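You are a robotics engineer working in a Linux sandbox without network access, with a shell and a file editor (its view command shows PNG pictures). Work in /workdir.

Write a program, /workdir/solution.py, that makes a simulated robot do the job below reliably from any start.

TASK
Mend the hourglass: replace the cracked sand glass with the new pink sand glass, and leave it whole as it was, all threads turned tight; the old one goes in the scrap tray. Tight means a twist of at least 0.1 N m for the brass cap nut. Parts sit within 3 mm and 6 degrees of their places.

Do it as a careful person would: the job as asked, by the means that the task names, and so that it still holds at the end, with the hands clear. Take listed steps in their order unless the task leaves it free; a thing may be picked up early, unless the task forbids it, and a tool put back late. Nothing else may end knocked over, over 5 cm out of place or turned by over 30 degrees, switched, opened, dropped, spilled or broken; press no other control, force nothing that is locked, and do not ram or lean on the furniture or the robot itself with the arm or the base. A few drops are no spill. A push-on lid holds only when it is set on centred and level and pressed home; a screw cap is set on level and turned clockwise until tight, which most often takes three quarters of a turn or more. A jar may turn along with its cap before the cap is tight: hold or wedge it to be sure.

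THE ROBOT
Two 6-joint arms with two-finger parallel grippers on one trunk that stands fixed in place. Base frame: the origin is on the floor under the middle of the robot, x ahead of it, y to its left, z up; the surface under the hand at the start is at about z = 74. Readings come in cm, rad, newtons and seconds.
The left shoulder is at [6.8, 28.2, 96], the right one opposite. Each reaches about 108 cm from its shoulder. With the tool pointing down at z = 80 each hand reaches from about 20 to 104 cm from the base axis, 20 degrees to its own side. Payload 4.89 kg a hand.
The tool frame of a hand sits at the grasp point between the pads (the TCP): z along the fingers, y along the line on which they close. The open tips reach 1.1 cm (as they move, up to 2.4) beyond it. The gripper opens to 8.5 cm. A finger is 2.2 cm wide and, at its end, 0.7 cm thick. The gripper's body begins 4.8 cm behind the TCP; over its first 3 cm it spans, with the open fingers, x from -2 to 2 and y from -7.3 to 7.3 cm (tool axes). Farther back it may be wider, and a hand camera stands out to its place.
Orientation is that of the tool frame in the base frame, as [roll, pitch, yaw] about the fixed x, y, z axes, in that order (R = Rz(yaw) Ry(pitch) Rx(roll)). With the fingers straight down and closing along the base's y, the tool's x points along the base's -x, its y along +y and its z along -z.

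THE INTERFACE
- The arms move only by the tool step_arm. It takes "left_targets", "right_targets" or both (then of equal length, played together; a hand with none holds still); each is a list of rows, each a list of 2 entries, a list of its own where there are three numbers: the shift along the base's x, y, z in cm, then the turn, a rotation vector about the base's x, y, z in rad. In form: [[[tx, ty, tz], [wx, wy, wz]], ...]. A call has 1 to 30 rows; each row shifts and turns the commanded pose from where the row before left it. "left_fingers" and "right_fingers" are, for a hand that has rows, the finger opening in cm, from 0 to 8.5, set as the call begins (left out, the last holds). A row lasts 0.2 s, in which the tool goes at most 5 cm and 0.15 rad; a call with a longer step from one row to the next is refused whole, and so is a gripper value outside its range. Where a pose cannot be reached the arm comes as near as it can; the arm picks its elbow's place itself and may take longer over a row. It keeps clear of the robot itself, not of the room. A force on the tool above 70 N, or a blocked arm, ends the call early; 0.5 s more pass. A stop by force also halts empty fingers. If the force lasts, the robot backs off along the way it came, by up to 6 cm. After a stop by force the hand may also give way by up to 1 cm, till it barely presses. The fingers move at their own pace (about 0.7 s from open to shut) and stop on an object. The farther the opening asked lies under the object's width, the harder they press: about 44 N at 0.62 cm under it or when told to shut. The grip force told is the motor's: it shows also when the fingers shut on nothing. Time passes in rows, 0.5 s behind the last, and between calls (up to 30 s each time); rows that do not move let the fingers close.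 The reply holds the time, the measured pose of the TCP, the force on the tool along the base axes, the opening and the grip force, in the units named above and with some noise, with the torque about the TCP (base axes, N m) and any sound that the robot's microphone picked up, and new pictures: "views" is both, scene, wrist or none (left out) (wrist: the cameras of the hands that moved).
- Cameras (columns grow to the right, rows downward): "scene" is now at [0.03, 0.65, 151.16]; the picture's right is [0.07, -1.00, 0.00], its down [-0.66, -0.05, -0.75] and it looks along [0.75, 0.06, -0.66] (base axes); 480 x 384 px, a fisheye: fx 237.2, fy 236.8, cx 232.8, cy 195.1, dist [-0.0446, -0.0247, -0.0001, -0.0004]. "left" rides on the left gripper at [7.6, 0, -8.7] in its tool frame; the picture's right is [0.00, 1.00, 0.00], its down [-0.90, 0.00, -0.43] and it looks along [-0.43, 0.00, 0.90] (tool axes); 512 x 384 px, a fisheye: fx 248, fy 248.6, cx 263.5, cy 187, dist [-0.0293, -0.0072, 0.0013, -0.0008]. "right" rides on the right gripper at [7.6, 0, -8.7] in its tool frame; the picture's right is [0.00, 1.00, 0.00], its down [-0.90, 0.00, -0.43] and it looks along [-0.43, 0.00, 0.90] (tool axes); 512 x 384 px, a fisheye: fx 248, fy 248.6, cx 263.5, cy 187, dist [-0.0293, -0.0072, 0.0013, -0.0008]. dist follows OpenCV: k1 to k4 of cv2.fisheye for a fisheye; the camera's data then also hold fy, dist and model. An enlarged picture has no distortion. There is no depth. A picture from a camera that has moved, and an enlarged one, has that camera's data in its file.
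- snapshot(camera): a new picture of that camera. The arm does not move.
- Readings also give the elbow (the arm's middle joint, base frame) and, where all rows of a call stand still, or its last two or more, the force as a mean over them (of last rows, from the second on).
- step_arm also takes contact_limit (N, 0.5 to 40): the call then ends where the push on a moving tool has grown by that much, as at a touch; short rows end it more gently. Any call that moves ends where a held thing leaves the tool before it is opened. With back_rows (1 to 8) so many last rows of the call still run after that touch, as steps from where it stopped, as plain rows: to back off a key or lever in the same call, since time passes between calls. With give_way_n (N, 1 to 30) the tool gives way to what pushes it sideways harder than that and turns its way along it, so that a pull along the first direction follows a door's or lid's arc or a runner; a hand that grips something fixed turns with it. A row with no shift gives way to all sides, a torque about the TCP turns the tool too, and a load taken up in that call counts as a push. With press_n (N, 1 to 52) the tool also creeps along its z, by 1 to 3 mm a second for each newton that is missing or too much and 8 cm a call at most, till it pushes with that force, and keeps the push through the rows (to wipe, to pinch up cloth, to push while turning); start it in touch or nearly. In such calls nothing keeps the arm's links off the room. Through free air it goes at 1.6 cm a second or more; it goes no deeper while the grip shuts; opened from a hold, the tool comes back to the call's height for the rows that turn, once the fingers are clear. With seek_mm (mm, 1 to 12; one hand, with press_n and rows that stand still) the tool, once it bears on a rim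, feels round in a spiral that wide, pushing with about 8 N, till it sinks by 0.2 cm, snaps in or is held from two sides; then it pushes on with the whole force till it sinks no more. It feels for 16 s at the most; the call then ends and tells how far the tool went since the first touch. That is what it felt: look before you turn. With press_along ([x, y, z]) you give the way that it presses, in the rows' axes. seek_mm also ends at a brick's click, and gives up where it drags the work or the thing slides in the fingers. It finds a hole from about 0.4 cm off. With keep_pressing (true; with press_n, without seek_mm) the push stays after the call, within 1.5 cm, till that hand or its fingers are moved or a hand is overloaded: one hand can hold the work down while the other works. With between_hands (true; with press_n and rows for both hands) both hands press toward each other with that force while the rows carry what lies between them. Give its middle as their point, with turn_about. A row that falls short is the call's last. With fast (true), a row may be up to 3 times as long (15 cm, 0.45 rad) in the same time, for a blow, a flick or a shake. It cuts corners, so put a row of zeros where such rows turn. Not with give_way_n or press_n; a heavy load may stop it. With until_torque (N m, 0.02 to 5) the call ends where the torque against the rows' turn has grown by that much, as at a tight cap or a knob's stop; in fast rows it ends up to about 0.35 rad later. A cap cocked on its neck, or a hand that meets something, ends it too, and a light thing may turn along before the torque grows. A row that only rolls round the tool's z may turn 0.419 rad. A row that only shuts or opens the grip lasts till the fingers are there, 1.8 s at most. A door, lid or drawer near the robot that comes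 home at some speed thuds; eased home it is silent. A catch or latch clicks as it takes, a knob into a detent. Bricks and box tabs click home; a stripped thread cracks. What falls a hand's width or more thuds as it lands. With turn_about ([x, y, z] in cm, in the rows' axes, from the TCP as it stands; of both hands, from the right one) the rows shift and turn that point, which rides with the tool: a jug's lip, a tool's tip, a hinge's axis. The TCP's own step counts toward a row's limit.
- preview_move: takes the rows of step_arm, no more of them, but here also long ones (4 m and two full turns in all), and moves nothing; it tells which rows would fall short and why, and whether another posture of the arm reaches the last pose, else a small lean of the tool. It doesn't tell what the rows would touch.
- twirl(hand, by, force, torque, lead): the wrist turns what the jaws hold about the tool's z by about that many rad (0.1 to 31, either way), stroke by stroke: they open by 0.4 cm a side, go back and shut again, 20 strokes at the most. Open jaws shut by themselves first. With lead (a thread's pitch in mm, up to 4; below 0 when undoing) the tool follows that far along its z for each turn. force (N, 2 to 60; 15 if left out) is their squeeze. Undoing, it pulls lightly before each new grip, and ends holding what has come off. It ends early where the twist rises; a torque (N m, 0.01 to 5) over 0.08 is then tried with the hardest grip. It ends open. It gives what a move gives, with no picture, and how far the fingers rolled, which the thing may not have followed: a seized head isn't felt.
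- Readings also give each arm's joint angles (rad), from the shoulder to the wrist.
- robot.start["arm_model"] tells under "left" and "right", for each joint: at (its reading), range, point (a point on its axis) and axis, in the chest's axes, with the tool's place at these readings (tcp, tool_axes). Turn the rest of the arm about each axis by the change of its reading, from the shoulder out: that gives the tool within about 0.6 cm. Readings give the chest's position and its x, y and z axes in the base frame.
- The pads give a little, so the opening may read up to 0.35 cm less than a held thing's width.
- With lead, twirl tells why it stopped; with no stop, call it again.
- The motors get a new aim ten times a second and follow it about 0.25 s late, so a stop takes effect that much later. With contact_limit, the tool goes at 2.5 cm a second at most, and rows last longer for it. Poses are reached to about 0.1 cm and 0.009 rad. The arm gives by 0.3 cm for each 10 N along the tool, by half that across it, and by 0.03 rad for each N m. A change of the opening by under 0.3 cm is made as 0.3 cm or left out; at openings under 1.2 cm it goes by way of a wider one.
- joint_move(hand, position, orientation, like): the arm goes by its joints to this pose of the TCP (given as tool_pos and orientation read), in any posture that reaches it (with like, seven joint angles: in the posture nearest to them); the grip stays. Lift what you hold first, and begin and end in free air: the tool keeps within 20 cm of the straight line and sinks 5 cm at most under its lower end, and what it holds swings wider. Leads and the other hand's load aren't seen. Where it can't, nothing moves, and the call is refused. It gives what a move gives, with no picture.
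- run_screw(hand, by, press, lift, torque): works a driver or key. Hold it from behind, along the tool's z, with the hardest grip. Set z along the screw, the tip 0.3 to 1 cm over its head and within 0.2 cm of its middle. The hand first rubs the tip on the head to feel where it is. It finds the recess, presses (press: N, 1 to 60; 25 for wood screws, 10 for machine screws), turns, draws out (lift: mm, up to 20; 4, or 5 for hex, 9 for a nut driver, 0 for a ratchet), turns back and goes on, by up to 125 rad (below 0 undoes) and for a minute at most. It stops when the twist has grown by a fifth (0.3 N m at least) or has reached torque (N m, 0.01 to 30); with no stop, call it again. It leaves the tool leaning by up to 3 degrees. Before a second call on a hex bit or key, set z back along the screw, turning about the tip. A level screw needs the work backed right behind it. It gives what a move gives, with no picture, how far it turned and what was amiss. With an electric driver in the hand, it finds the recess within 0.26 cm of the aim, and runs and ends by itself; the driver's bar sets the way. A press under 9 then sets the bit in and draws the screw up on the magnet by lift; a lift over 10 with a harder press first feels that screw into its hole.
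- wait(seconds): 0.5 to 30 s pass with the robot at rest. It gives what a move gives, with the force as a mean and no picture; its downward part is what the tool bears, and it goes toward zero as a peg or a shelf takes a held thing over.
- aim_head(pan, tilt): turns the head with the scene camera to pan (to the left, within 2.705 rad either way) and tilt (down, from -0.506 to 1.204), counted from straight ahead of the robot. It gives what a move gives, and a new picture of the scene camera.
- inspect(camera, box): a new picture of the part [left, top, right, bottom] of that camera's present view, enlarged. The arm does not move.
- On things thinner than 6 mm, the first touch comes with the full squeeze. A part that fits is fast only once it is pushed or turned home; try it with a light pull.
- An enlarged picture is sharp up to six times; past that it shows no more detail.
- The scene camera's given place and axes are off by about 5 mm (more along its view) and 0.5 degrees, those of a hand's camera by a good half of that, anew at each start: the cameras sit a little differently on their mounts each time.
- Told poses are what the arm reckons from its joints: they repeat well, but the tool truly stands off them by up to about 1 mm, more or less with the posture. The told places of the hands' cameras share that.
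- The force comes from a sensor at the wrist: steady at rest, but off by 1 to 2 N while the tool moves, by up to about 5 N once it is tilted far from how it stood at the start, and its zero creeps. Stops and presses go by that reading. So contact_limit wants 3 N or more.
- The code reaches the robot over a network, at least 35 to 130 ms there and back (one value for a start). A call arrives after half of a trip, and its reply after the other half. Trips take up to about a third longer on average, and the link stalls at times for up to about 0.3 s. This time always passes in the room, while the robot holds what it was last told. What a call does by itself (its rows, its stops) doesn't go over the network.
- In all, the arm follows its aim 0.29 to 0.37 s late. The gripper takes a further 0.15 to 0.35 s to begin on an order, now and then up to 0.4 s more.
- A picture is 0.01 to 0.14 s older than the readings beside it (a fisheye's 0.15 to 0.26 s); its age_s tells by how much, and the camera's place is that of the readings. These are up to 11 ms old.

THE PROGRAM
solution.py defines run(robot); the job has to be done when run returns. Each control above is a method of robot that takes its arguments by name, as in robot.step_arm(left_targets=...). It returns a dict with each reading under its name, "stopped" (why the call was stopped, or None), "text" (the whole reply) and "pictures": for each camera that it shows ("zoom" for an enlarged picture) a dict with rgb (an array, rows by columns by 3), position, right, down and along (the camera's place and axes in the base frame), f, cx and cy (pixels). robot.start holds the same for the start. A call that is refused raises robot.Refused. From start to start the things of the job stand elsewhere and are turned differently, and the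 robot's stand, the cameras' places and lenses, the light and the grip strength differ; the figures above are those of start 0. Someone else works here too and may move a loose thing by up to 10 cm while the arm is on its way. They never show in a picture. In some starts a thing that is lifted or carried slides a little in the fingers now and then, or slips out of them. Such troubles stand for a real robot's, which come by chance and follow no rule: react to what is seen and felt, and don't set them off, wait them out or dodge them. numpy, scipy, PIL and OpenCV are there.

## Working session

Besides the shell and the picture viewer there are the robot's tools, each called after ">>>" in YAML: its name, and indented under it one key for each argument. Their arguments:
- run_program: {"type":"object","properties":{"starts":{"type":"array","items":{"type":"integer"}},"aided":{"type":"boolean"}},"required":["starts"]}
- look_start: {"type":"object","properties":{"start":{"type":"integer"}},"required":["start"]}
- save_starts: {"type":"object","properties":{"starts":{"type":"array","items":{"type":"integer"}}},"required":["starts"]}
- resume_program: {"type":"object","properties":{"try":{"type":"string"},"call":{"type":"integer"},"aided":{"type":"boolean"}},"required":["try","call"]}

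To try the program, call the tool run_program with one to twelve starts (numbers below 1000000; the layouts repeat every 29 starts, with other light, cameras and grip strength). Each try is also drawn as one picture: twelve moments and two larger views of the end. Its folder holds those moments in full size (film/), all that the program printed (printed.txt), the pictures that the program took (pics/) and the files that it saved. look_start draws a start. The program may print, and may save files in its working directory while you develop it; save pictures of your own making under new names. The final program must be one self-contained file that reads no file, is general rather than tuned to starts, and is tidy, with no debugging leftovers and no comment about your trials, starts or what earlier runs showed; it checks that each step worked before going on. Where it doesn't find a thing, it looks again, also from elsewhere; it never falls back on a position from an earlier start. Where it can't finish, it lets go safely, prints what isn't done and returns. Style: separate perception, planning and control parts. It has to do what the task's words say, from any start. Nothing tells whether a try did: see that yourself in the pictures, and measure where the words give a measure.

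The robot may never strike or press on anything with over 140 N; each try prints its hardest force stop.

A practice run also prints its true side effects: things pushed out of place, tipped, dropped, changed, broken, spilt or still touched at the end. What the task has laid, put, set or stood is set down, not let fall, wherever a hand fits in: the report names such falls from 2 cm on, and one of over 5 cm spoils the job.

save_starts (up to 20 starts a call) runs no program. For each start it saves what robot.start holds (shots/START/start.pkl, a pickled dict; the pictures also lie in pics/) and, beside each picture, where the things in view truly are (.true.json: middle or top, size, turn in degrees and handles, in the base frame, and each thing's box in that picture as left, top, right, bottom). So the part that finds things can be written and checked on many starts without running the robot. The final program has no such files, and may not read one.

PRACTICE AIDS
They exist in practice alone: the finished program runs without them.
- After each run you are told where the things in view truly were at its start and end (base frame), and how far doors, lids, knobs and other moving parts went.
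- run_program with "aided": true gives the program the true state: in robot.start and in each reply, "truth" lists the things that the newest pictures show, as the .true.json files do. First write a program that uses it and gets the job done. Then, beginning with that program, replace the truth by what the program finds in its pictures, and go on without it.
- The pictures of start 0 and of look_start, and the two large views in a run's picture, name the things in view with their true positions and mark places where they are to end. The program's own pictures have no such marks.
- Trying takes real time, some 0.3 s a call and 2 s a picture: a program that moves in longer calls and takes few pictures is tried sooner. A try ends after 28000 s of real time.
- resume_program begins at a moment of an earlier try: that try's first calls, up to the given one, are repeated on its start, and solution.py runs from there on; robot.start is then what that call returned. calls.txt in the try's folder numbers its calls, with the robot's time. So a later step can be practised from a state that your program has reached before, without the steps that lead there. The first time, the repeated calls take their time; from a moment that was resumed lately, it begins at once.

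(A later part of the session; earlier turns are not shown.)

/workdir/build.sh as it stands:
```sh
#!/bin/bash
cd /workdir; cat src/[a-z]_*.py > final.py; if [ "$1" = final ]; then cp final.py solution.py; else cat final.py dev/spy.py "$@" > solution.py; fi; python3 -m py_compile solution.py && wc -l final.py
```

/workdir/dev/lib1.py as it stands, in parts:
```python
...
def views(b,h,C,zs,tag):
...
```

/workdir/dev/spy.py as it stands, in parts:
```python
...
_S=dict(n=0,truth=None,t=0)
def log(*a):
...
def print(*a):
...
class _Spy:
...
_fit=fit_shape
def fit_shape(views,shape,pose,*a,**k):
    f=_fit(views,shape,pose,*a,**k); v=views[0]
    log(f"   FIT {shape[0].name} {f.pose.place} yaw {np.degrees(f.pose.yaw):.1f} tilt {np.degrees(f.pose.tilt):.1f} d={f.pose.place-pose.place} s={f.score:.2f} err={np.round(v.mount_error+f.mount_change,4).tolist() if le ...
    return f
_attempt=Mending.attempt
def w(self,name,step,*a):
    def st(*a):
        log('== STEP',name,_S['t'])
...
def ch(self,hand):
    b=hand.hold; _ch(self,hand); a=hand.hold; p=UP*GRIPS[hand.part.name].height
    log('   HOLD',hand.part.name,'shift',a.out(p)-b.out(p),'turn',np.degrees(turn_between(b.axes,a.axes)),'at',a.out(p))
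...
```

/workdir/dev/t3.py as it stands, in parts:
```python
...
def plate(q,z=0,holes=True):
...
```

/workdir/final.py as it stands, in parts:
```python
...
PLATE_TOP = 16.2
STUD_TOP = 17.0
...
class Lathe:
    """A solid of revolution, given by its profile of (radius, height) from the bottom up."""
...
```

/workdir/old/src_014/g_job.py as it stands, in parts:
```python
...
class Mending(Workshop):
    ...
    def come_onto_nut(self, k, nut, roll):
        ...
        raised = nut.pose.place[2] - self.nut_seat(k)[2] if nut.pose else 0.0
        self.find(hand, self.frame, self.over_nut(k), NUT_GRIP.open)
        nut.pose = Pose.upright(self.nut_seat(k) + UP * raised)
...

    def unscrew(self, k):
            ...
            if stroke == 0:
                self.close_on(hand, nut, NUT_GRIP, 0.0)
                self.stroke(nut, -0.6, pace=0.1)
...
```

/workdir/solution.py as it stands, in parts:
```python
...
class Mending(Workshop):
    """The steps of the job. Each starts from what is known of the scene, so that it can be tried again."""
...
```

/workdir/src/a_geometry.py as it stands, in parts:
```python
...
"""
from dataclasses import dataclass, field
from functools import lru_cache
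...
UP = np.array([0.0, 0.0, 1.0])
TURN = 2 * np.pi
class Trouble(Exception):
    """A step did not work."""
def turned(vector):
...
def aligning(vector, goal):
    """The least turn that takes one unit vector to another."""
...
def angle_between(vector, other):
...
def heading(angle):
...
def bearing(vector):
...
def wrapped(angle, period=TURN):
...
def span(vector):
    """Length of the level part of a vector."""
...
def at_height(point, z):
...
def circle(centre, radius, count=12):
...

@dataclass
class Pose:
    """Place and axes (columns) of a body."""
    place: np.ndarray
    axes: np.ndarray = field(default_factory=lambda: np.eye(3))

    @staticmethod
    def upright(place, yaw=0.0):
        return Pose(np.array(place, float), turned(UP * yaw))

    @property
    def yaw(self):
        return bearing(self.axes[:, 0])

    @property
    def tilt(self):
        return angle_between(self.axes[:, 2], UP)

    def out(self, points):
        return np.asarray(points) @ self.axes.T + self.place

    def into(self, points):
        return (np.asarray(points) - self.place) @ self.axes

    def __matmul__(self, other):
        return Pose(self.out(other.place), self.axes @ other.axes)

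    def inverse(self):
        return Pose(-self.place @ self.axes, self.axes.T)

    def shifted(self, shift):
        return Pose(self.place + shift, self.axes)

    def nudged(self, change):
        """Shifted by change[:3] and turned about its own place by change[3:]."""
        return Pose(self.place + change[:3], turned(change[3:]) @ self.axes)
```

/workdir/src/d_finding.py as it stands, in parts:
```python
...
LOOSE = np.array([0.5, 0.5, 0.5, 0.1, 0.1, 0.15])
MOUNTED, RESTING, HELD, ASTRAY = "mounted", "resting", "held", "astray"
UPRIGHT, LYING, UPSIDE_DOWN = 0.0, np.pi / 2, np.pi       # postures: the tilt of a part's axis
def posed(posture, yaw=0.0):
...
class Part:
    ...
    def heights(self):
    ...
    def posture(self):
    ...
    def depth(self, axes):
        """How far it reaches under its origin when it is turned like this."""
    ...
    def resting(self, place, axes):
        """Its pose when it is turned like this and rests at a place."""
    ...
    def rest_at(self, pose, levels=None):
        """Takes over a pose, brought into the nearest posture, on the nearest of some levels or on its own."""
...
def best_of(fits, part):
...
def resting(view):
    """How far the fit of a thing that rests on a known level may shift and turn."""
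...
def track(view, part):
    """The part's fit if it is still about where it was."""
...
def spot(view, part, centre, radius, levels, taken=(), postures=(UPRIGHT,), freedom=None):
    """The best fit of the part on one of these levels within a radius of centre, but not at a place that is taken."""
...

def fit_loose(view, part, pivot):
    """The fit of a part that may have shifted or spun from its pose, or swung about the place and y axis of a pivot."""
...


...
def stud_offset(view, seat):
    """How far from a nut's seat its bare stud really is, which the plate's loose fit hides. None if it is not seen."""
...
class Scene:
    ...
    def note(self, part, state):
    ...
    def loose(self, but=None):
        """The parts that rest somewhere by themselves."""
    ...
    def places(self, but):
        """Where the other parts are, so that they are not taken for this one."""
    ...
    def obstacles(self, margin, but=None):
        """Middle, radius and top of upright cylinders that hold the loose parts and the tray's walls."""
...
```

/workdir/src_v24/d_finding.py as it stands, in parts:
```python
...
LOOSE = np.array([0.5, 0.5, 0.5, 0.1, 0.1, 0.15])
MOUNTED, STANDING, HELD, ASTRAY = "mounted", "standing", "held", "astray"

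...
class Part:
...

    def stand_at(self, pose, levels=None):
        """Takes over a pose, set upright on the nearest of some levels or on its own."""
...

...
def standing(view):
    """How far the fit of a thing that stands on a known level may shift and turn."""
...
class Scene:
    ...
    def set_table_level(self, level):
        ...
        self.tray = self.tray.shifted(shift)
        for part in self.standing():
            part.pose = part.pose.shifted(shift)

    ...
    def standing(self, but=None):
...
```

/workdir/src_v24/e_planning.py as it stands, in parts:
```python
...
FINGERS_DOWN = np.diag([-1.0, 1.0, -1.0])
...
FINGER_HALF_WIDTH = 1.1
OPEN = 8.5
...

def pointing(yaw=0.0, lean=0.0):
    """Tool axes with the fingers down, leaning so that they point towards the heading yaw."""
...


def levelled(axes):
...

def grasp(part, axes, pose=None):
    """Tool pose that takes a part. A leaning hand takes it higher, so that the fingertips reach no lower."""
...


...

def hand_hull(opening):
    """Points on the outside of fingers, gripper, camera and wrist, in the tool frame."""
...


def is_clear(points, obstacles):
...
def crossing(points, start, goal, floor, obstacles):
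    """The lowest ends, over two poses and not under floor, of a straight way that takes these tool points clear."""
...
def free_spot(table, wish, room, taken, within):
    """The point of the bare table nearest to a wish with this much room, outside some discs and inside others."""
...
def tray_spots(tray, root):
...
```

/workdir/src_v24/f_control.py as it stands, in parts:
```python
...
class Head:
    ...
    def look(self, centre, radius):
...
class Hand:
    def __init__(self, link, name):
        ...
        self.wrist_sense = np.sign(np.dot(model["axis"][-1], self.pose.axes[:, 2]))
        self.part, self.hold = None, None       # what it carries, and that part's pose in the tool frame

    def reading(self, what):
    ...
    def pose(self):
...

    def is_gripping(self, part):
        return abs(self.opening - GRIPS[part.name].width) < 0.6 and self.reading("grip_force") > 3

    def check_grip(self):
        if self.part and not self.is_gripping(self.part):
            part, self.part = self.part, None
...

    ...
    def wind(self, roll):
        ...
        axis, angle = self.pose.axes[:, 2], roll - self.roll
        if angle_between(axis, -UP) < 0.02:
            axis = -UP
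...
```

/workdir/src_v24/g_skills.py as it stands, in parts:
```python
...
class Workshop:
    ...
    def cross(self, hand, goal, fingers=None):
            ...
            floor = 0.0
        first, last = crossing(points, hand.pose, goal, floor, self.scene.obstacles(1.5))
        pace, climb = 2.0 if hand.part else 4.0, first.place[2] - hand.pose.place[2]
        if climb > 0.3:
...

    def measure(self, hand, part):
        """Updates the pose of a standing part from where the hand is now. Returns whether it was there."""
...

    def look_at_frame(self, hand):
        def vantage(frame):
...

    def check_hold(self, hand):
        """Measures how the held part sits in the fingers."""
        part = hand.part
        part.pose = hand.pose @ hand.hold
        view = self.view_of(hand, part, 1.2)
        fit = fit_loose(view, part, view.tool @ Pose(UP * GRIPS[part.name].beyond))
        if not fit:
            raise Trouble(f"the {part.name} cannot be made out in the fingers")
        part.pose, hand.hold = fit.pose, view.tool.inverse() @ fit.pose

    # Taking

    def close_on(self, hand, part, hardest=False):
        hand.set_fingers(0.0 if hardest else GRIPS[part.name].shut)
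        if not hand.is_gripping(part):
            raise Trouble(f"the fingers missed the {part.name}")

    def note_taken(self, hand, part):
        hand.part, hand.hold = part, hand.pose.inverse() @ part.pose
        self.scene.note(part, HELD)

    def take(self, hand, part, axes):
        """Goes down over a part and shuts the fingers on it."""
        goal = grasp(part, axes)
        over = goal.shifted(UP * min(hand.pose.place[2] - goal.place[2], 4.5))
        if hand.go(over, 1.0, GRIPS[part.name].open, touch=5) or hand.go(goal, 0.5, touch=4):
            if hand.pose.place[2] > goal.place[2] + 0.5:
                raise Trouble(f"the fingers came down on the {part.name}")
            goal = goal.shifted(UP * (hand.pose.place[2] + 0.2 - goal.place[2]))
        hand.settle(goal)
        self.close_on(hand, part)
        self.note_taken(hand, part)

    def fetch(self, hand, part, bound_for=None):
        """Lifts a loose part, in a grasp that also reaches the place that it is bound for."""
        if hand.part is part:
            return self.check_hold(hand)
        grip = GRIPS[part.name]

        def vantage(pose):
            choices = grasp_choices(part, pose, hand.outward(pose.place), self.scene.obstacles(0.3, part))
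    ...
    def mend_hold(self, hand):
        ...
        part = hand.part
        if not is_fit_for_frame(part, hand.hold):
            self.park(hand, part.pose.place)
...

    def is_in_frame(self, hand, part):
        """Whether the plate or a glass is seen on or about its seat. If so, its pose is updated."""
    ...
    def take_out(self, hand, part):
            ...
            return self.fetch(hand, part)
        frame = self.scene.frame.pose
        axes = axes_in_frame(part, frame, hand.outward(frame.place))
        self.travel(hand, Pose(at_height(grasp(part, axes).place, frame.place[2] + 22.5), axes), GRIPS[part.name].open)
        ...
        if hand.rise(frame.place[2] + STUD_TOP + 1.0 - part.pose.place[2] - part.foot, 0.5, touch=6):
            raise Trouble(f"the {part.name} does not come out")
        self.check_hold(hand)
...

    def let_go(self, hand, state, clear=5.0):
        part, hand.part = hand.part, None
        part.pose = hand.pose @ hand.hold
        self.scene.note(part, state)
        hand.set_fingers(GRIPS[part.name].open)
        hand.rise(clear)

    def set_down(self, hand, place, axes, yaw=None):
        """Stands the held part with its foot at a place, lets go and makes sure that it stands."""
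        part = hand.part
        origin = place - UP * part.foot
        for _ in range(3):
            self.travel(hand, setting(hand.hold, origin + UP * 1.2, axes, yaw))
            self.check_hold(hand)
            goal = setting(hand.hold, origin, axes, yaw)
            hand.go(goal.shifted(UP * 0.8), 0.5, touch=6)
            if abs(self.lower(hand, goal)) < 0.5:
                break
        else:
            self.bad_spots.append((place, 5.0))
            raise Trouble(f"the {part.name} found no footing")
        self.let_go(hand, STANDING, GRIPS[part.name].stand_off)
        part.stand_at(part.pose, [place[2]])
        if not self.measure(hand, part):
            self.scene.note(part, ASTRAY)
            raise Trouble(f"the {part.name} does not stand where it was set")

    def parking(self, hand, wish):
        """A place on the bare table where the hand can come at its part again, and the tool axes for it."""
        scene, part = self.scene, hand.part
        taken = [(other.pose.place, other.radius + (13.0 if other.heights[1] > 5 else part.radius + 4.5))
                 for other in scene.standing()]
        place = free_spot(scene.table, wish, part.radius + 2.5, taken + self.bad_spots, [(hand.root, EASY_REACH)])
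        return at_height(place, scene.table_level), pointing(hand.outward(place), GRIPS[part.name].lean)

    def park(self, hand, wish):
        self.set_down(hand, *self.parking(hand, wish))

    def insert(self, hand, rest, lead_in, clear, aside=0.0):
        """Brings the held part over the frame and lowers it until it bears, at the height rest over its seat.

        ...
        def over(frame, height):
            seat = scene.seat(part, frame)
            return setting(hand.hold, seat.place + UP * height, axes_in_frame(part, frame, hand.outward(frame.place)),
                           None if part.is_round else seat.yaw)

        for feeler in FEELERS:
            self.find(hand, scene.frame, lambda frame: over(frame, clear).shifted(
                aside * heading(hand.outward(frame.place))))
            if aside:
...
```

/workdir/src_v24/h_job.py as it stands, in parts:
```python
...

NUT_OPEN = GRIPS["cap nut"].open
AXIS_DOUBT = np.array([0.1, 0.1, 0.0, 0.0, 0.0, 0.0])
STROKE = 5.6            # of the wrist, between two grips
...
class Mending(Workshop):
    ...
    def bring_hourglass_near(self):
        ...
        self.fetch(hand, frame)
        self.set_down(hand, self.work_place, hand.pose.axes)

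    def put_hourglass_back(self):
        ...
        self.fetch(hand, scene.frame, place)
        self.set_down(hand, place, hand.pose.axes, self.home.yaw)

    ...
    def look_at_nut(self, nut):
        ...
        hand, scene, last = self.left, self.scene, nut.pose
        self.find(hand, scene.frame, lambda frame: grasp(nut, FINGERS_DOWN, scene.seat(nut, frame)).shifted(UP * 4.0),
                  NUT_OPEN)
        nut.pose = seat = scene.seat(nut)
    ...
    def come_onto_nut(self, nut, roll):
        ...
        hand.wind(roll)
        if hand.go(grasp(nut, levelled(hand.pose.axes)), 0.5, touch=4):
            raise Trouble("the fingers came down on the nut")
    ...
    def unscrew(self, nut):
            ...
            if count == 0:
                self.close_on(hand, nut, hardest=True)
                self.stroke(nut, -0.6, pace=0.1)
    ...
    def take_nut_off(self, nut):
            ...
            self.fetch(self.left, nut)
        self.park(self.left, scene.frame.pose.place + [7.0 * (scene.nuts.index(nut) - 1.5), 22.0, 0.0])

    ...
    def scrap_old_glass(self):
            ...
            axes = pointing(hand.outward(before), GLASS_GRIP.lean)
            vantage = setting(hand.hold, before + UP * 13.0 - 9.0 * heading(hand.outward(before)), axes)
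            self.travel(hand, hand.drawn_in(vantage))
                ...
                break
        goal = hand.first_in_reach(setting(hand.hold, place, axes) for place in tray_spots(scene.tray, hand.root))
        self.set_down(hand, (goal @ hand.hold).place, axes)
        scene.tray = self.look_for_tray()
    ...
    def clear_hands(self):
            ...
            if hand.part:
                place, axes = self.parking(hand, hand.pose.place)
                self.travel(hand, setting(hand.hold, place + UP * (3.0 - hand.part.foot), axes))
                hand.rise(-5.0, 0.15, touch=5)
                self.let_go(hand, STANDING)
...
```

View /tmp/m.png

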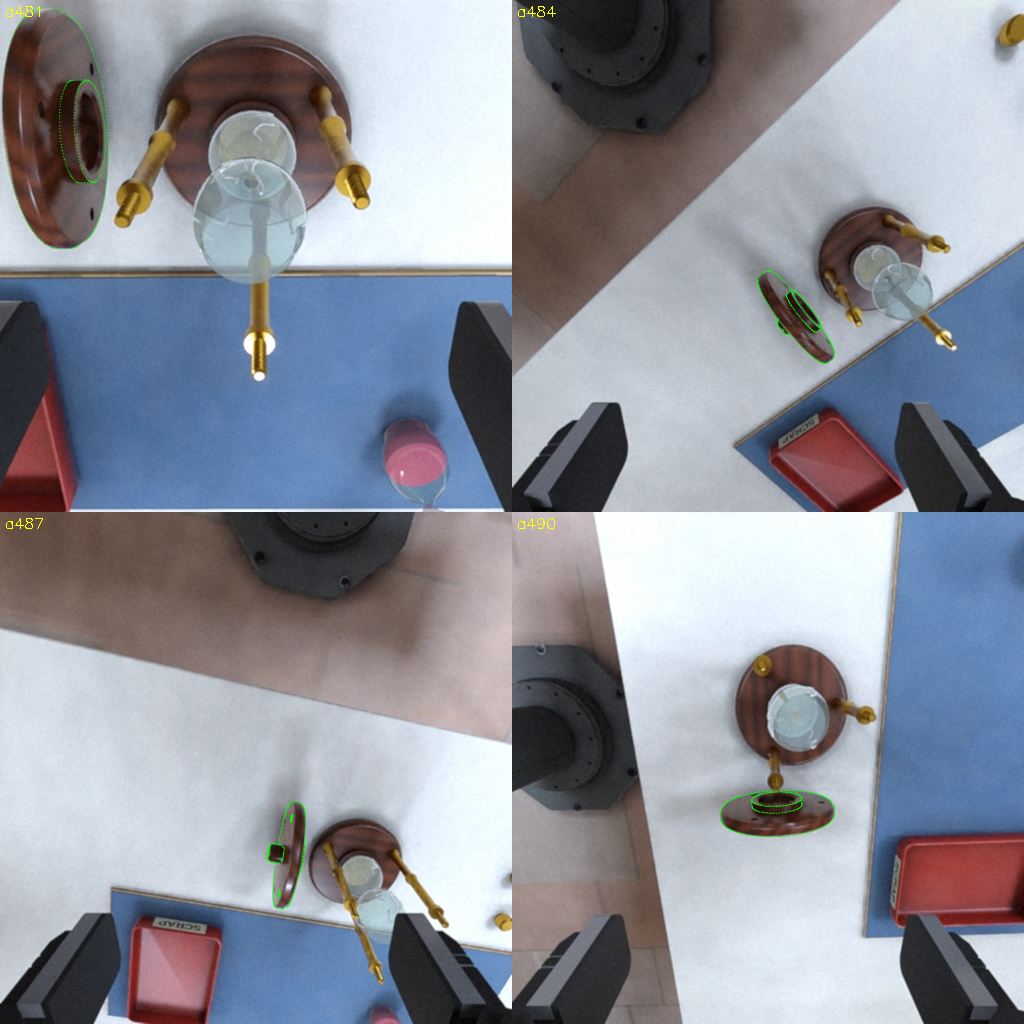

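```bash
cd /workdir && python - <<'EOF'
import re
def sub(path,a,b,n=1):
    s=open(path).read(); assert s.count(a)==n,(path,a,s.count(a)); open(path,'w').write(s.replace(a,b))
def between(path,a,b,new):
    s=open(path).read(); i=s.index(a); j=s.index(b,i); open(path,'w').write(s[:i]+new+s[j:])
sub('src/a_geometry.py','import dataclass, field','import dataclass, field, replace')
E='src/e_planning.py'
between(E,'@dataclass\nclass Grip','def pointing','''@dataclass
class Grip:
    """How a part is held."""
    height: float       # over the part's origin, of the point of its axis at which the fingers aim
    beyond: float       # how far that point lies beyond the TCP
    open: float         # opening on the way in and out
    shut: float         # opening asked for to hold it
    width: float        # opening that it then reads
    stand_off: float    # from how far before the grasp the part is looked at
    lean: float = 0.0   # of the hand; below zero its camera is on the upper side
    play: float = 0.07  # how far the part may be off that lean when it goes into the frame
    side: float = 0.0   # the angle between the hand's heading and the axis of a lying part


@dataclass
class Grips:
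    """The grips for a part. A toppled one is stood up by quarter turns between two opposite leans of the hand."""
    usual: Grip
    from_above: Grip = None     # it lies, and is to be laid elsewhere
    to_stand_up: Grip = None    # it lies
    to_lay_down: Grip = None    # it is upside down


NUT_GRIP = Grip(1.17, 1.58, 3.2, 1.7, 2.05, 4.5)
KNOB_GRIP = Grip(0.8, 1.8, 3.6, 1.4, 2.0, 5.5, play=0.45)
GLASS_GRIP = Grip(10.09, 1.1, 5.9, 4.2, 4.75, 7.0, np.radians(17.5))
GLASS_GRIPS = Grips(GLASS_GRIP, replace(GLASS_GRIP, height=2.9, lean=0.0), replace(GLASS_GRIP, lean=np.radians(-55)))
GRIPS = {"cap nut": Grips(NUT_GRIP, NUT_GRIP, replace(NUT_GRIP, height=0.56, beyond=2.42, lean=np.radians(-55)),
                          replace(NUT_GRIP, height=0.47, beyond=1.49, lean=np.radians(35))),
         "end plate": Grips(KNOB_GRIP, Grip(-0.6, 6.3, 3.6, 0.6, 1.15, 5.5, side=np.pi / 2),
                            replace(KNOB_GRIP, height=1.0, lean=np.radians(-78)),
                            Grip(-1.5, 2.2, 6.6, 4.5, 5.15, 5.5, np.radians(12))),
         "hourglass": Grips(replace(KNOB_GRIP, height=PLATE_TOP + KNOB_GRIP.height, shut=0.0)),
         "cracked glass": GLASS_GRIPS,
         "pink glass": GLASS_GRIPS}


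''')
between(E,'def grasp(','def hand_hull','''def lean_of(axes):
    return angle_between(axes[:, 2], -UP)


def way_out(axes):
    """The direction in which a hand leaves a part."""
    return UP if lean_of(axes) < 0.8 else -axes[:, 2]


def grasp(grip, pose, axes):
    """Tool pose for a grip on a part. A hand that leans more takes it higher, so that the fingertips reach no lower."""
    raised = FINGER_HALF_WIDTH * np.sin(max(lean_of(axes) - abs(grip.lean), 0.0))
    return Pose(pose.out(UP * grip.height) + UP * raised - axes[:, 2] * grip.beyond, axes)


def grasp_choices(part, outward, obstacles):
    """Grips and grasps of a resting part in which the hand is clear of the obstacles, the handiest first."""
    grips, sides = GRIPS[part.name], np.arange(-4, 5) * 0.55
    grip = {UPRIGHT: grips.usual, LYING: grips.from_above, UPSIDE_DOWN: grips.to_lay_down}[part.posture]
    leans, choices = np.arange(0, 0.7 - grip.lean, 0.1), []
    if part.posture == LYING:
        along = wrapped(bearing(part.pose.axes[:, 2]) - outward)
        sides = [side for side in wrapped(along + grip.side + np.array([0.0, np.pi])) if abs(side) < 2.6]
        leans = np.r_[leans, -leans[1:]]
        choices += [(grips.to_stand_up, along, 0.0)] * int(abs(along) < 0.7)
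    choices += sorted(product([grip], sides, leans), key=lambda choice: abs(choice[1]) + 12 * abs(choice[2]))
    for grip, side, lean in choices:
        goal = grasp(grip, part.pose, pointing(outward + side, grip.lean + lean))
        if is_clear(goal.out(hand_hull(grip.open)), obstacles):
            yield grip, goal


def axes_in_frame(part, frame, outward):
    """Tool axes for a part in the frame. For a glass, leaning over one post keeps the finger links off the others."""
    lean = GRIPS[part.name].usual.lean
    return pointing(outward + wrapped(frame.yaw + np.pi - outward, TURN / 3) if lean else outward, lean)


def is_fit_for_frame(grip, hold):
    """Whether a part that is held like this can be put into the frame."""
    ideal = grasp(grip, Pose(np.zeros(3)), pointing(0.0, grip.lean)).inverse()
    point = UP * grip.height
    return (angle_between(hold.axes[:, 2], ideal.axes[:, 2]) < grip.play
            and np.linalg.norm(hold.out(point) - ideal.out(point)) < 0.9)


def setting(hold, pose, axes, keyed=False):
    """Tool pose, near these axes, that brings the held part onto the axis of a pose and, if keyed, to its turn."""
    axes = pose.axes @ hold.axes.T if keyed else aligning(axes @ hold.axes[:, 2], pose.axes[:, 2]) @ axes
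    return Pose(pose.place - axes @ hold.place, axes)


''')
F='src/f_control.py'
sub(F,'''        self.part, self.hold = None, None       # what it carries, and that part's pose in the tool frame
''','''        self.part = self.grip = self.hold = None    # what it carries, how, and that part's pose in the tool frame
''')
sub(F,'''    def is_gripping(self, part):
        return abs(self.opening - GRIPS[part.name].width) < 0.6''','''    def is_gripping(self):
        return abs(self.opening - self.grip.width) < 0.6''')
sub(F,'not self.is_gripping(self.part)','not self.is_gripping()')
sub(F,'if angle_between(axis, -UP) < 0.02:','if lean_of(self.pose.axes) < 0.02:')
G='src/g_skills.py'; H='src/h_job.py'
for p in (G,H):
    s=open(p).read().replace('STANDING','RESTING').replace('.standing(','.loose(').replace('stand_at','rest_at'); open(p,'w').write(s)
sub(G,'''        first, last = crossing(points, hand.pose, goal, floor, self.scene.obstacles(1.5))
''','''        table = (TABLE_MIDDLE, np.inf, self.scene.table_level + 0.8)
        first, last = crossing(points, hand.pose, goal, floor, self.scene.obstacles(1.5) + [table])
''')
between(G,'    def measure(self','    def look_at_frame','''    def measure(self, hand, part, thorough=False):
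        """Updates the pose of a resting part from where the hand is now. Returns whether it was there."""
        view, levels = self.view_of(hand, part), self.scene.levels(part.place)
        fit = track(view, part)
        if thorough or not fit or fit.score < 0.45:
            where = (view, part, part.place, 4.0, levels, self.scene.places(part))
            fit, leaning = best_of([fit, spot(*where, part.postures)], part), spot(*where, freedom=LOOSE)
            if leaning and leaning.score > (fit.score + 0.1 if fit else 0.42):
                part.pose = leaning.pose
                return True
        if fit:
            part.rest_at(fit.pose, levels)
        return fit is not None

    def measure_stud(self, hand, seat):
        offset = stud_offset(hand.look(circle(seat.place, 1.0)), seat)
        if offset is not None:
            self.scene.frame.pose = self.scene.frame.pose.shifted(offset)

    def views_from_afar(self, hand, part):
        """Views, each with its middle: of the part's last place from several sides, along the table, from the head."""
        last = at_height(part.place, self.scene.table_level)
        stations = [(last, side) for side in (0.0, 0.9, -0.9, 2.0, -2.0)]
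        stations += [(at_height(TABLE_MIDDLE + [-4, y, 0], last[2]), 0.0) for y in (0, 20, -20, 40, -40)]
        for centre, side in stations if not hand.part or hand.part in self.scene.nuts else ():
            yaw = hand.outward(centre) + side
            self.travel(hand, hand.drawn_in(Pose(centre + UP * 36 - 9 * heading(yaw), pointing(yaw))), OPEN)
            yield self.view_round(hand, part, circle(centre, 24.0)), centre
        self.withdraw(hand)
        yield self.head.look(TABLE_MIDDLE, TABLE_RADIUS), last

    def search(self, hand, part, misses):
        """Looks for a part that is not where it was, but not at places where a close look has missed it."""
        scene = self.scene
        scene.note(part, RESTING)
        for view, centre in self.views_from_afar(hand, part):
            fit = spot_stray(view, scene, part, centre, misses)
            if fit:
                part.rest_at(fit.pose, scene.levels(fit.pose.out(part.centre)))
                return
        scene.note(part, ASTRAY)
        raise Trouble(f"the {part.name} is nowhere to be seen")

    def find(self, hand, part, vantage, fingers=None):
        """Brings the hand to vantage(pose of the part) and measures the resting part from there."""
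        self.make_way_for(hand)
        misses, searched = [], False
        for _ in range(6):
            if part.state == ASTRAY:
                self.search(hand, part, misses)
                searched = True
            before = part.pose
            self.travel(hand, vantage(before), fingers)
            if not self.measure(hand, part, thorough=searched):
                misses += [part.place] * searched
                self.scene.note(part, ASTRAY)
            elif (span(part.place - before.out(part.centre)) < 1.5
                  and angle_between(part.pose.axes[:, 2], before.axes[:, 2]) < 0.3):
                return
        raise Trouble(f"the {part.name} cannot be made out")

''')
between(G,'    def check_hold','    def is_in_frame','''    def check_hold(self, hand):
        """Measures how the held part sits in the fingers."""
        part = hand.part
        part.pose = hand.pose @ hand.hold
        view = self.view_of(hand, part, 1.2)
        fit = fit_loose(view, part, view.tool @ Pose(UP * min(hand.grip.beyond, 2.0)))
        if not fit:
            raise Trouble(f"the {part.name} cannot be made out in the fingers")
        part.pose, hand.hold = fit.pose, view.tool.inverse() @ fit.pose

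    # Taking

    def close_on(self, hand, part, grip, hardest=False):
        hand.grip = grip
        hand.set_fingers(0.0 if hardest else grip.shut)
        if not hand.is_gripping():
            raise Trouble(f"the fingers missed the {part.name}")

    def note_taken(self, hand, part):
        hand.part, hand.hold = part, hand.pose.inverse() @ part.pose
        self.scene.note(part, HELD)

    def take(self, hand, part, grip, goal):
        """Comes onto a part and shuts the fingers on it."""
        way = way_out(goal.axes)
        near = goal.shifted(way * min((hand.pose.place - goal.place) @ way, 4.5))
        if hand.go(near, 1.0, grip.open, touch=5) or hand.go(goal, 0.5, touch=4):
            short = (hand.pose.place - goal.place) @ way
            if short > 0.5:
                raise Trouble(f"the fingers came down on the {part.name}")
            goal = goal.shifted(way * (short + 0.2))
        hand.settle(goal)
        self.close_on(hand, part, grip)
        self.note_taken(hand, part)

    def pick_up(self, hand, part, bound_for):
        """Lifts a loose part as it rests, in a grasp that also reaches the place that it is bound for."""
        def choice():
            for grip, goal in grasp_choices(part, hand.outward(part.place), self.scene.obstacles(0.3, part)):
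                before = goal.shifted(way_out(goal.axes) * grip.stand_off)
                onward = bound_for is None or hand.reaches(goal.shifted(bound_for - part.pose.place + UP * 4.0), 2.5)
                if onward and hand.reaches(before):
                    return grip, goal, before
            raise Trouble(f"the {hand.name} hand cannot get at the {part.name}")

        self.find(hand, part, lambda _: choice()[2], GRIPS[part.name].usual.open)
        self.take(hand, part, *choice()[:2])
        hand.rise(0.9 + max(self.scene.board_level + part.depth(part.pose.axes) - part.pose.place[2], 0.0), 0.4)

    def fetch(self, hand, part, bound_for=None):
        """Ends with a loose part upright in the hand. One that has toppled is first stood up."""
        for _ in range(6):
            if hand.part is not part:
                self.pick_up(hand, part, bound_for)
            self.check_hold(hand)
            if hand.grip is GRIPS[part.name].usual:
                return
            self.turn_over(hand)
        raise Trouble(f"the {part.name} does not stay upright")

    def mend_hold(self, hand):
        """Takes the held part anew from a free spot if it sits too badly in the fingers to go into the frame."""
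        part = hand.part
        if not is_fit_for_frame(hand.grip, hand.hold):
            self.park(hand, part.place)
            self.fetch(hand, part)

''')
between(G,'        frame = self.scene.frame.pose\n        axes = axes_in_frame','            raise Trouble(f"the {part.name} does not come out")','''        frame, grip = self.scene.frame.pose, GRIPS[part.name].usual
        goal = grasp(grip, part.pose, axes_in_frame(part, frame, hand.outward(frame.place)))
        self.travel(hand, Pose(at_height(goal.place, frame.place[2] + 22.5), goal.axes), grip.open)
        self.take(hand, part, grip, goal)
        if hand.rise(frame.place[2] + STUD_TOP + 1.0 - part.pose.place[2] - part.heights[0], 0.5, touch=6):
''')
between(G,'    def let_go','    def insert','''    def let_go(self, hand, state, clear=5.0):
        part, hand.part = hand.part, None
        part.pose = hand.pose @ hand.hold
        self.scene.note(part, state)
        hand.set_fingers(hand.grip.open)
        hand.go(hand.pose.shifted(way_out(hand.pose.axes) * clear), 1.0)

    def set_down(self, hand, pose, axes, keyed=False):
        """Sets the held part down in a pose, lets go and makes sure that it stays."""
        part = hand.part
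        for _ in range(3):
            self.travel(hand, setting(hand.hold, pose.shifted(UP * 1.2), axes, keyed))
            self.check_hold(hand)
            goal = setting(hand.hold, pose, axes, keyed)
            hand.go(goal.shifted(UP * 0.8), 0.5, touch=6)
            if abs(self.lower(hand, goal)) < 0.55:
                break
        else:
            self.bad_spots.append((pose.place, 5.0))
            raise Trouble(f"the {part.name} found no footing")
        self.let_go(hand, RESTING, hand.grip.stand_off)
        part.rest_at(part.pose, [pose.place[2] - part.depth(pose.axes)])
        if not self.measure(hand, part):
            self.scene.note(part, ASTRAY)
            raise Trouble(f"the {part.name} is not where it was set down")

    def parking(self, hand, wish):
        """A place on the bare table where the hand can come at its part again."""
        scene, part = self.scene, hand.part
        taken = [(other.place, other.radius + (13.0 if other.heights[1] > 5 else part.radius + 4.5))
                 for other in scene.loose()]
        place = free_spot(scene.table, wish, part.radius + 2.5, taken + self.bad_spots, [(hand.root, EASY_REACH)])
        return at_height(place, scene.table_level)

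    def park(self, hand, wish):
        place = self.parking(hand, wish)
        self.set_down(hand, hand.part.resting(place, np.eye(3)), pointing(hand.outward(place), hand.grip.lean))

    def turning_place(self, hand):
        """A free place, and a heading, at which the held part can be laid and then be stood up."""
        part, grip, inward = hand.part, GRIPS[hand.part.name].to_stand_up, -np.sign(hand.root[1])
        for aside in range(0, 50, 7):
            place = self.parking(hand, hand.root + [50.0, inward * aside, 0.0])
            yaw = hand.outward(place) + 0.3 * inward
            goal = grasp(grip, part.resting(place, posed(LYING, yaw)), pointing(yaw, grip.lean))
            before = goal.shifted(way_out(goal.axes) * grip.stand_off)
            hull = np.vstack([pose.out(hand_hull(OPEN)) for pose in (goal, before)])
            if is_clear(hull, self.scene.obstacles(2.0)) and hand.reaches(before):
                return place, yaw
        raise Trouble(f"there is no room to stand the {part.name} up")

    def turn_over(self, hand):
        """Sets down a toppled part, one step nearer to standing upright."""
        part, grip, grips = hand.part, hand.grip, GRIPS[hand.part.name]
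        place, yaw = self.turning_place(hand)
        if grip is grips.to_stand_up:
            turn, axes = posed(UPRIGHT), pointing(yaw, grip.lean + LYING)
        elif grip is grips.to_lay_down:
            turn, axes = posed(LYING, yaw + np.pi), pointing(yaw, grip.lean - LYING)
        else:
            turn, axes = posed(LYING, yaw), turned(UP * (yaw - bearing(part.pose.axes[:, 2]))) @ hand.pose.axes
        self.set_down(hand, part.resting(place, turn), axes)

''')
sub(G,'''            seat = scene.seat(part, frame)
            return setting(hand.hold, seat.place + UP * height, axes_in_frame(part, frame, hand.outward(frame.place)),
                           None if part.is_round else seat.yaw)
''','''            seat, axes = scene.seat(part, frame), axes_in_frame(part, frame, hand.outward(frame.place))
            if not part.is_round:
                spin = bearing(axes @ hand.hold.axes[:, 0]) - seat.yaw
                seat = Pose.upright(seat.place, seat.yaw + spin - wrapped(spin, TURN / 3))
            return setting(hand.hold, seat.shifted(UP * height), axes, keyed=not part.is_round)
''')
sub(G,'is_fit_for_frame(part, hand.hold)','is_fit_for_frame(hand.grip, hand.hold)')
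sub(E,'Grips(NUT_GRIP, NUT_GRIP, replace(NUT_GRIP, height=0.56,','Grips(NUT_GRIP, replace(NUT_GRIP, open=3.6),\n                          replace(NUT_GRIP, height=0.56,')
D='src/d_finding.py'
sub(D,'def fit_loose(','''def spot_stray(view, scene, part, centre, misses):
    """The best fit of a part that may rest anywhere round a centre, in any posture."""
    taken, frame, fits = scene.places(part) + misses, scene.frame, []
    if part is not frame:
        view.blockers.append(([Lathe("frame", [(frame.radius, 0), (frame.radius, PLATE_TOP)])], frame.pose))
    if part in scene.nuts and scene.plate.state == MOUNTED:
        fits.append(spot(view, part, frame.place, frame.radius, [scene.plate_level], taken, part.postures))
    return best_of(fits + [spot(view, part, centre, 22.0, scene.levels(), taken, part.postures)], part)


def fit_loose(''')
s=open(H).read()
s=s.replace('NUT_OPEN = GRIPS["cap nut"].open\n','').replace('NUT_OPEN','NUT_GRIP.open')
s=s.replace('self.set_down(hand, self.work_place, hand.pose.axes)','self.set_down(hand, Pose(self.work_place), hand.pose.axes)')
s=s.replace('self.set_down(hand, place, hand.pose.axes, self.home.yaw)','self.set_down(hand, Pose(place, self.home.axes), hand.pose.axes, keyed=True)')
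s=s.replace('''        self.find(hand, scene.frame, lambda frame: grasp(nut, FINGERS_DOWN, scene.seat(nut, frame)).shifted(UP * 4.0),
                  NUT_GRIP.open)''','''        self.find(hand, scene.frame,
                  lambda frame: grasp(NUT_GRIP, scene.seat(nut, frame), FINGERS_DOWN).shifted(UP * 4.0), NUT_GRIP.open)''')
s=s.replace('grasp(nut, levelled(hand.pose.axes))','grasp(NUT_GRIP, nut.pose, levelled(hand.pose.axes))')
s=s.replace('self.close_on(hand, nut','self.close_on(hand, nut, NUT_GRIP')
s=s.replace('[7.0 * (scene.nuts.index(nut) - 1.5), 22.0, 0.0]','[3.0, 32.0 - 6.7 * scene.nuts.index(nut), 0.0]')
s=s.replace('setting(hand.hold, before + UP * 13.0 - 9.0 * heading(hand.outward(before)), axes)','setting(hand.hold, Pose(before + UP * 13.0 - 9.0 * heading(hand.outward(before))), axes)')
s=s.replace('''        goal = hand.first_in_reach(setting(hand.hold, place, axes) for place in tray_spots(scene.tray, hand.root))
        self.set_down(hand, (goal @ hand.hold).place, axes)''','''        goal = hand.first_in_reach(setting(hand.hold, Pose(place), axes) for place in tray_spots(scene.tray, hand.root))
        self.set_down(hand, goal @ hand.hold, axes)''')
s=s.replace('''                place, axes = self.parking(hand, hand.pose.place)
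                self.travel(hand, setting(hand.hold, place + UP * (3.0 - hand.part.foot), axes))
''','''                pose = hand.part.resting(self.parking(hand, hand.pose.place), (hand.pose @ hand.hold).axes)
                self.travel(hand, pose.shifted(UP * 3.0) @ hand.hold.inverse())
''')
open(H,'w').write(s)
EOF
grep -n "foot\b\|GRIPS\[" src/[g-h]*.py; ./build.sh; python -m pyflakes final.py 2>&1 | head; awk 'length>120' final.py
```

```text
src/g_skills.py:217:        self.find(hand, part, lambda _: choice()[2], GRIPS[part.name].usual.open)
src/g_skills.py:227:            if hand.grip is GRIPS[part.name].usual:
src/g_skills.py:267:        frame, grip = self.scene.frame.pose, GRIPS[part.name].usual
src/g_skills.py:327:        part, grip, inward = hand.part, GRIPS[hand.part.name].to_stand_up, -np.sign(hand.root[1])
src/g_skills.py:340:        part, grip, grips = hand.part, hand.grip, GRIPS[hand.part.name]
1775 final.py
python3.13: No module named pyflakes
                found += [(part.pose.out(lathe.at), 1.1, top) for lathe in part.shape if lathe.name[:3] in ("nut", "kno")]
```

```bash
cd /workdir && python - <<'EOF'
def sub(path,a,b,n=1):
    s=open(path).read(); assert s.count(a)==n,(path,a,s.count(a)); open(path,'w').write(s.replace(a,b))
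sub('src/d_finding.py','''                found += [(part.pose.out(lathe.at), 1.1, top) for lathe in part.shape if lathe.name[:3] in ("nut", "kno")]
''','''                found += [(part.pose.out(lathe.at), 1.1, top) for lathe in part.shape
                          if lathe.at[2] + lathe.profile[-1, 1] > STUD_TOP]
''')
sub('dev/spy.py',"p=UP*GRIPS[hand.part.name].height","p=UP*hand.grip.height")
sub('dev/spy.py',"def w(self,name,step,*a):\n","""def _parts(j): s=j.scene; return [s.frame,s.plate,*s.nuts,s.old_glass,s.new_glass]
def _dump(j,name):
    import pickle
    s=j.scene; P=lambda p: p and (p.place,p.axes); st=j.link.robot.start
    lens=lambda l:{k:(np.shape(v) if k=='rgb' else v) for k,v in l.items()}
    if s.table is None or _S.get('resumed'): return
    d=dict(start={k:v for k,v in st.items() if k not in('pictures','truth','text')},lenses={k:lens(v) for k,v in st['pictures'].items()},head=lens(j.head.lens),
      level=s.table_level,bare=np.round(s.table[1]*4).clip(-127,127).astype('i1'),tray=P(s.tray),parts=[(p.state,P(p.pose)) for p in _parts(j)],
      hands={h.name:(h.mount_error,h.calibrated) for h in(j.left,j.right)},work=j.work_place,home=P(j.home),carrier=j.carrier.name,bad=j.bad_spots,name=name,call=_S['n'])
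    _S['k']=_S.get('k',0)+1; pickle.dump(d,open(f"state_{_S['k']:02d}.pkl",'wb')); log('STATE',_S['k'],name,'call',_S['n'])
def w(self,name,step,*a):
    _dump(self,name)
""")
sub('dev/spy.py','''    f=_fit(views,shape,pose,*a,**k); v=views[0]
''','''    f=_fit(views,shape,pose,*a,**k); v=views[0]
    if shape[0].name=='stud': return f
''')
EOF
cat > dev/res.py <<'EOF'
# res.py RUN K scenario.py : solution.py = final + spy + restored state + scenario (defines scenario(job, steps))
import sys,pickle,base64,zlib,subprocess
run,k,scen=sys.argv[1],int(sys.argv[2]),sys.argv[3]
raw=open(f'runs/{run}/state_{k:02d}.pkl','rb').read(); d=pickle.loads(raw)
subprocess.run(['./build.sh'])
glue=f'''
import pickle as _pk,base64 as _b64,zlib as _z
_D=_pk.loads(_z.decompress(_b64.b64decode({base64.b64encode(zlib.compress(raw))!r})))
def run(robot):
    d=_D; _S['resumed']=True; spy=_Spy(robot); now=robot.start
    lens=lambda l:{{k:(np.zeros(v,'u1') if k=='rgb' else v) for k,v in l.items()}}
    spy.start=dict(d['start'],pictures={{k:lens(v) for k,v in d['lenses'].items()}})
    j=Mending(spy); s=j.scene; j.link.readings.update(now); j.link.at_rest=False; j.head.lens=lens(d['head']); P=lambda p: p and Pose(*p)
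    t=np.arange(-TABLE_RADIUS,TABLE_RADIUS,0.5); pts=TABLE_MIDDLE+np.stack([*np.meshgrid(t,t),np.zeros((len(t),)*2)],-1)
    s.table_level=d['level']; s.table=(pts.reshape(-1,3),d['bare']/4); s.tray=P(d['tray'])
    for p,(st,pose) in zip(_parts(j),d['parts']): p.pose=P(pose); s.note(p,{{'standing':'resting'}}.get(st,st))
    for h in (j.left,j.right): h.mount_error[:],h.calibrated=d['hands'][h.name]
    j.work_place,j.home,j.carrier,j.bad_spots=d['work'],P(d['home']),getattr(j,d['carrier']),d['bad']
    steps=j.steps(); steps=steps[[x[0] for x in steps].index(d['name']):]
    scenario(j,steps); log('END',_S['t'],_t.process_time())
'''
open('solution.py','a').write(glue+open(scen).read())
print(d['name'],'call',d['call'])
EOF
./build.sh && python -c "import solution"
```

```text
1776 final.py
```

>>> run_program:
  starts: [12]
  aided: true

```text
start 12: the program ran to its end; ended at 1348 s after 853 calls; force stops 0; side effects: none; picture: runs/025_start12/film.png
truly, at the start (base frame, cm): hourglass frame middle [82.5, -1.7, 83.2], turned -88.0 degrees; pink sand glass middle [87.9, 11.6, 81.2], turned -88.0 degrees; hourglass end plate middle [82.5, -1.7, 90.7], turned -88.0 degrees; brass cap nut middle [87.2, -1.5, 91.9], turned -88.0 degrees; brass cap nut middle [80.0, 2.3, 91.9], turned -88.0 degrees; brass cap nut middle [80.3, -5.8, 91.9], turned -88.0 degrees; cracked sand glass middle [82.5, -1.7, 83.0], turned -88.0 degrees; scrap tray top [86.3, -21.5, 75.1], turned -88.0 degrees
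truly, at the end (base frame, cm): hourglass frame middle [82.7, -1.6, 83.2], turned -87.0 degrees; pink sand glass middle [82.7, -1.7, 83.0], turned -124.0 degrees; hourglass end plate middle [82.7, -1.7, 90.7], turned -88.0 degrees; brass cap nut middle [87.4, -1.4, 91.9], turned 144.0 degrees; brass cap nut middle [80.2, 2.3, 91.9], turned 141.0 degrees; brass cap nut middle [80.6, -5.8, 91.9], turned 157.0 degrees; cracked sand glass middle [84.7, -22.4, 81.6], turned -135.0 degrees; scrap tray top [86.3, -21.5, 75.1], turned -88.0 degrees
The hourglass is mended.
```

```bash
cd /workdir; grep "STATE\|TWIST\|STUD\|thud" runs/025_start12/log.txt | cut -c1-100; ls runs/025_start12; python dev/holds.py runs/025_start12 | cut -c1-200; grep "T frame" runs/025_start12/log.txt | sed -n '75p' | cut -c1-300
```

```text
STATE 1 choose a place to work call 5
STATE 2 bring the hourglass near call 10
STATE 3 check the left camera call 53
STATE 4 take nut 1 off call 72
STATE 5 take nut 2 off call 151
STATE 6 take nut 3 off call 229
STATE 7 take the end plate off call 312
STATE 8 put the cracked glass in the tray call 339
STATE 9 put the pink glass in call 402
STATE 10 put the end plate on call 436
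STATE 11 screw nut 1 tight call 470
   STUD [-0.04  0.04  0.  ]
   TWIST 0.08 True
   TWIST 0.22 True
STATE 12 screw nut 2 tight call 582
   STUD [-0.05  0.02  0.  ]
   TWIST 0.08 True
   TWIST 0.22 True
STATE 13 screw nut 3 tight call 698
   STUD [-0.    0.01  0.  ]
   TWIST 0.08 True
   TWIST 0.22 True
STATE 14 put the hourglass back call 822
STATE 15 clear the hands call 852
calls.txt
film
film.png
log.txt
pics
printed.txt
solution.py
state_01.pkl
state_02.pkl
state_03.pkl
state_04.pkl
state_05.pkl
state_06.pkl
state_07.pkl
state_08.pkl
state_09.pkl
state_10.pkl
state_11.pkl
state_12.pkl
state_13.pkl
state_14.pkl
state_15.pkl
runs/025_start12 searches 0
   [461] end plate shift [0. 0.02 0.07] turn [ 0.82 -0.23 5.56] at [ 0.02 -0.04 1.87]
   T frame [63.3, -0.3, 82.5] -70.0 0 | pink [87.9, 11.6, 81.2] -88.0 0 | plate [55.6, -18.1, 75.7] -84.0 0 | nut [67.1, 31.5, 75.0] -152.0 0 | nut [65.6, 25.0, 75.0] -159.0 0 | nut [67.6, 18.5, 75.0] -143.0 0 | cracked [84.7, -22.4, 81.6] -135.0 0 | tray [86.3, -21.5, 75.1] -88.0 None | board [85.5
```

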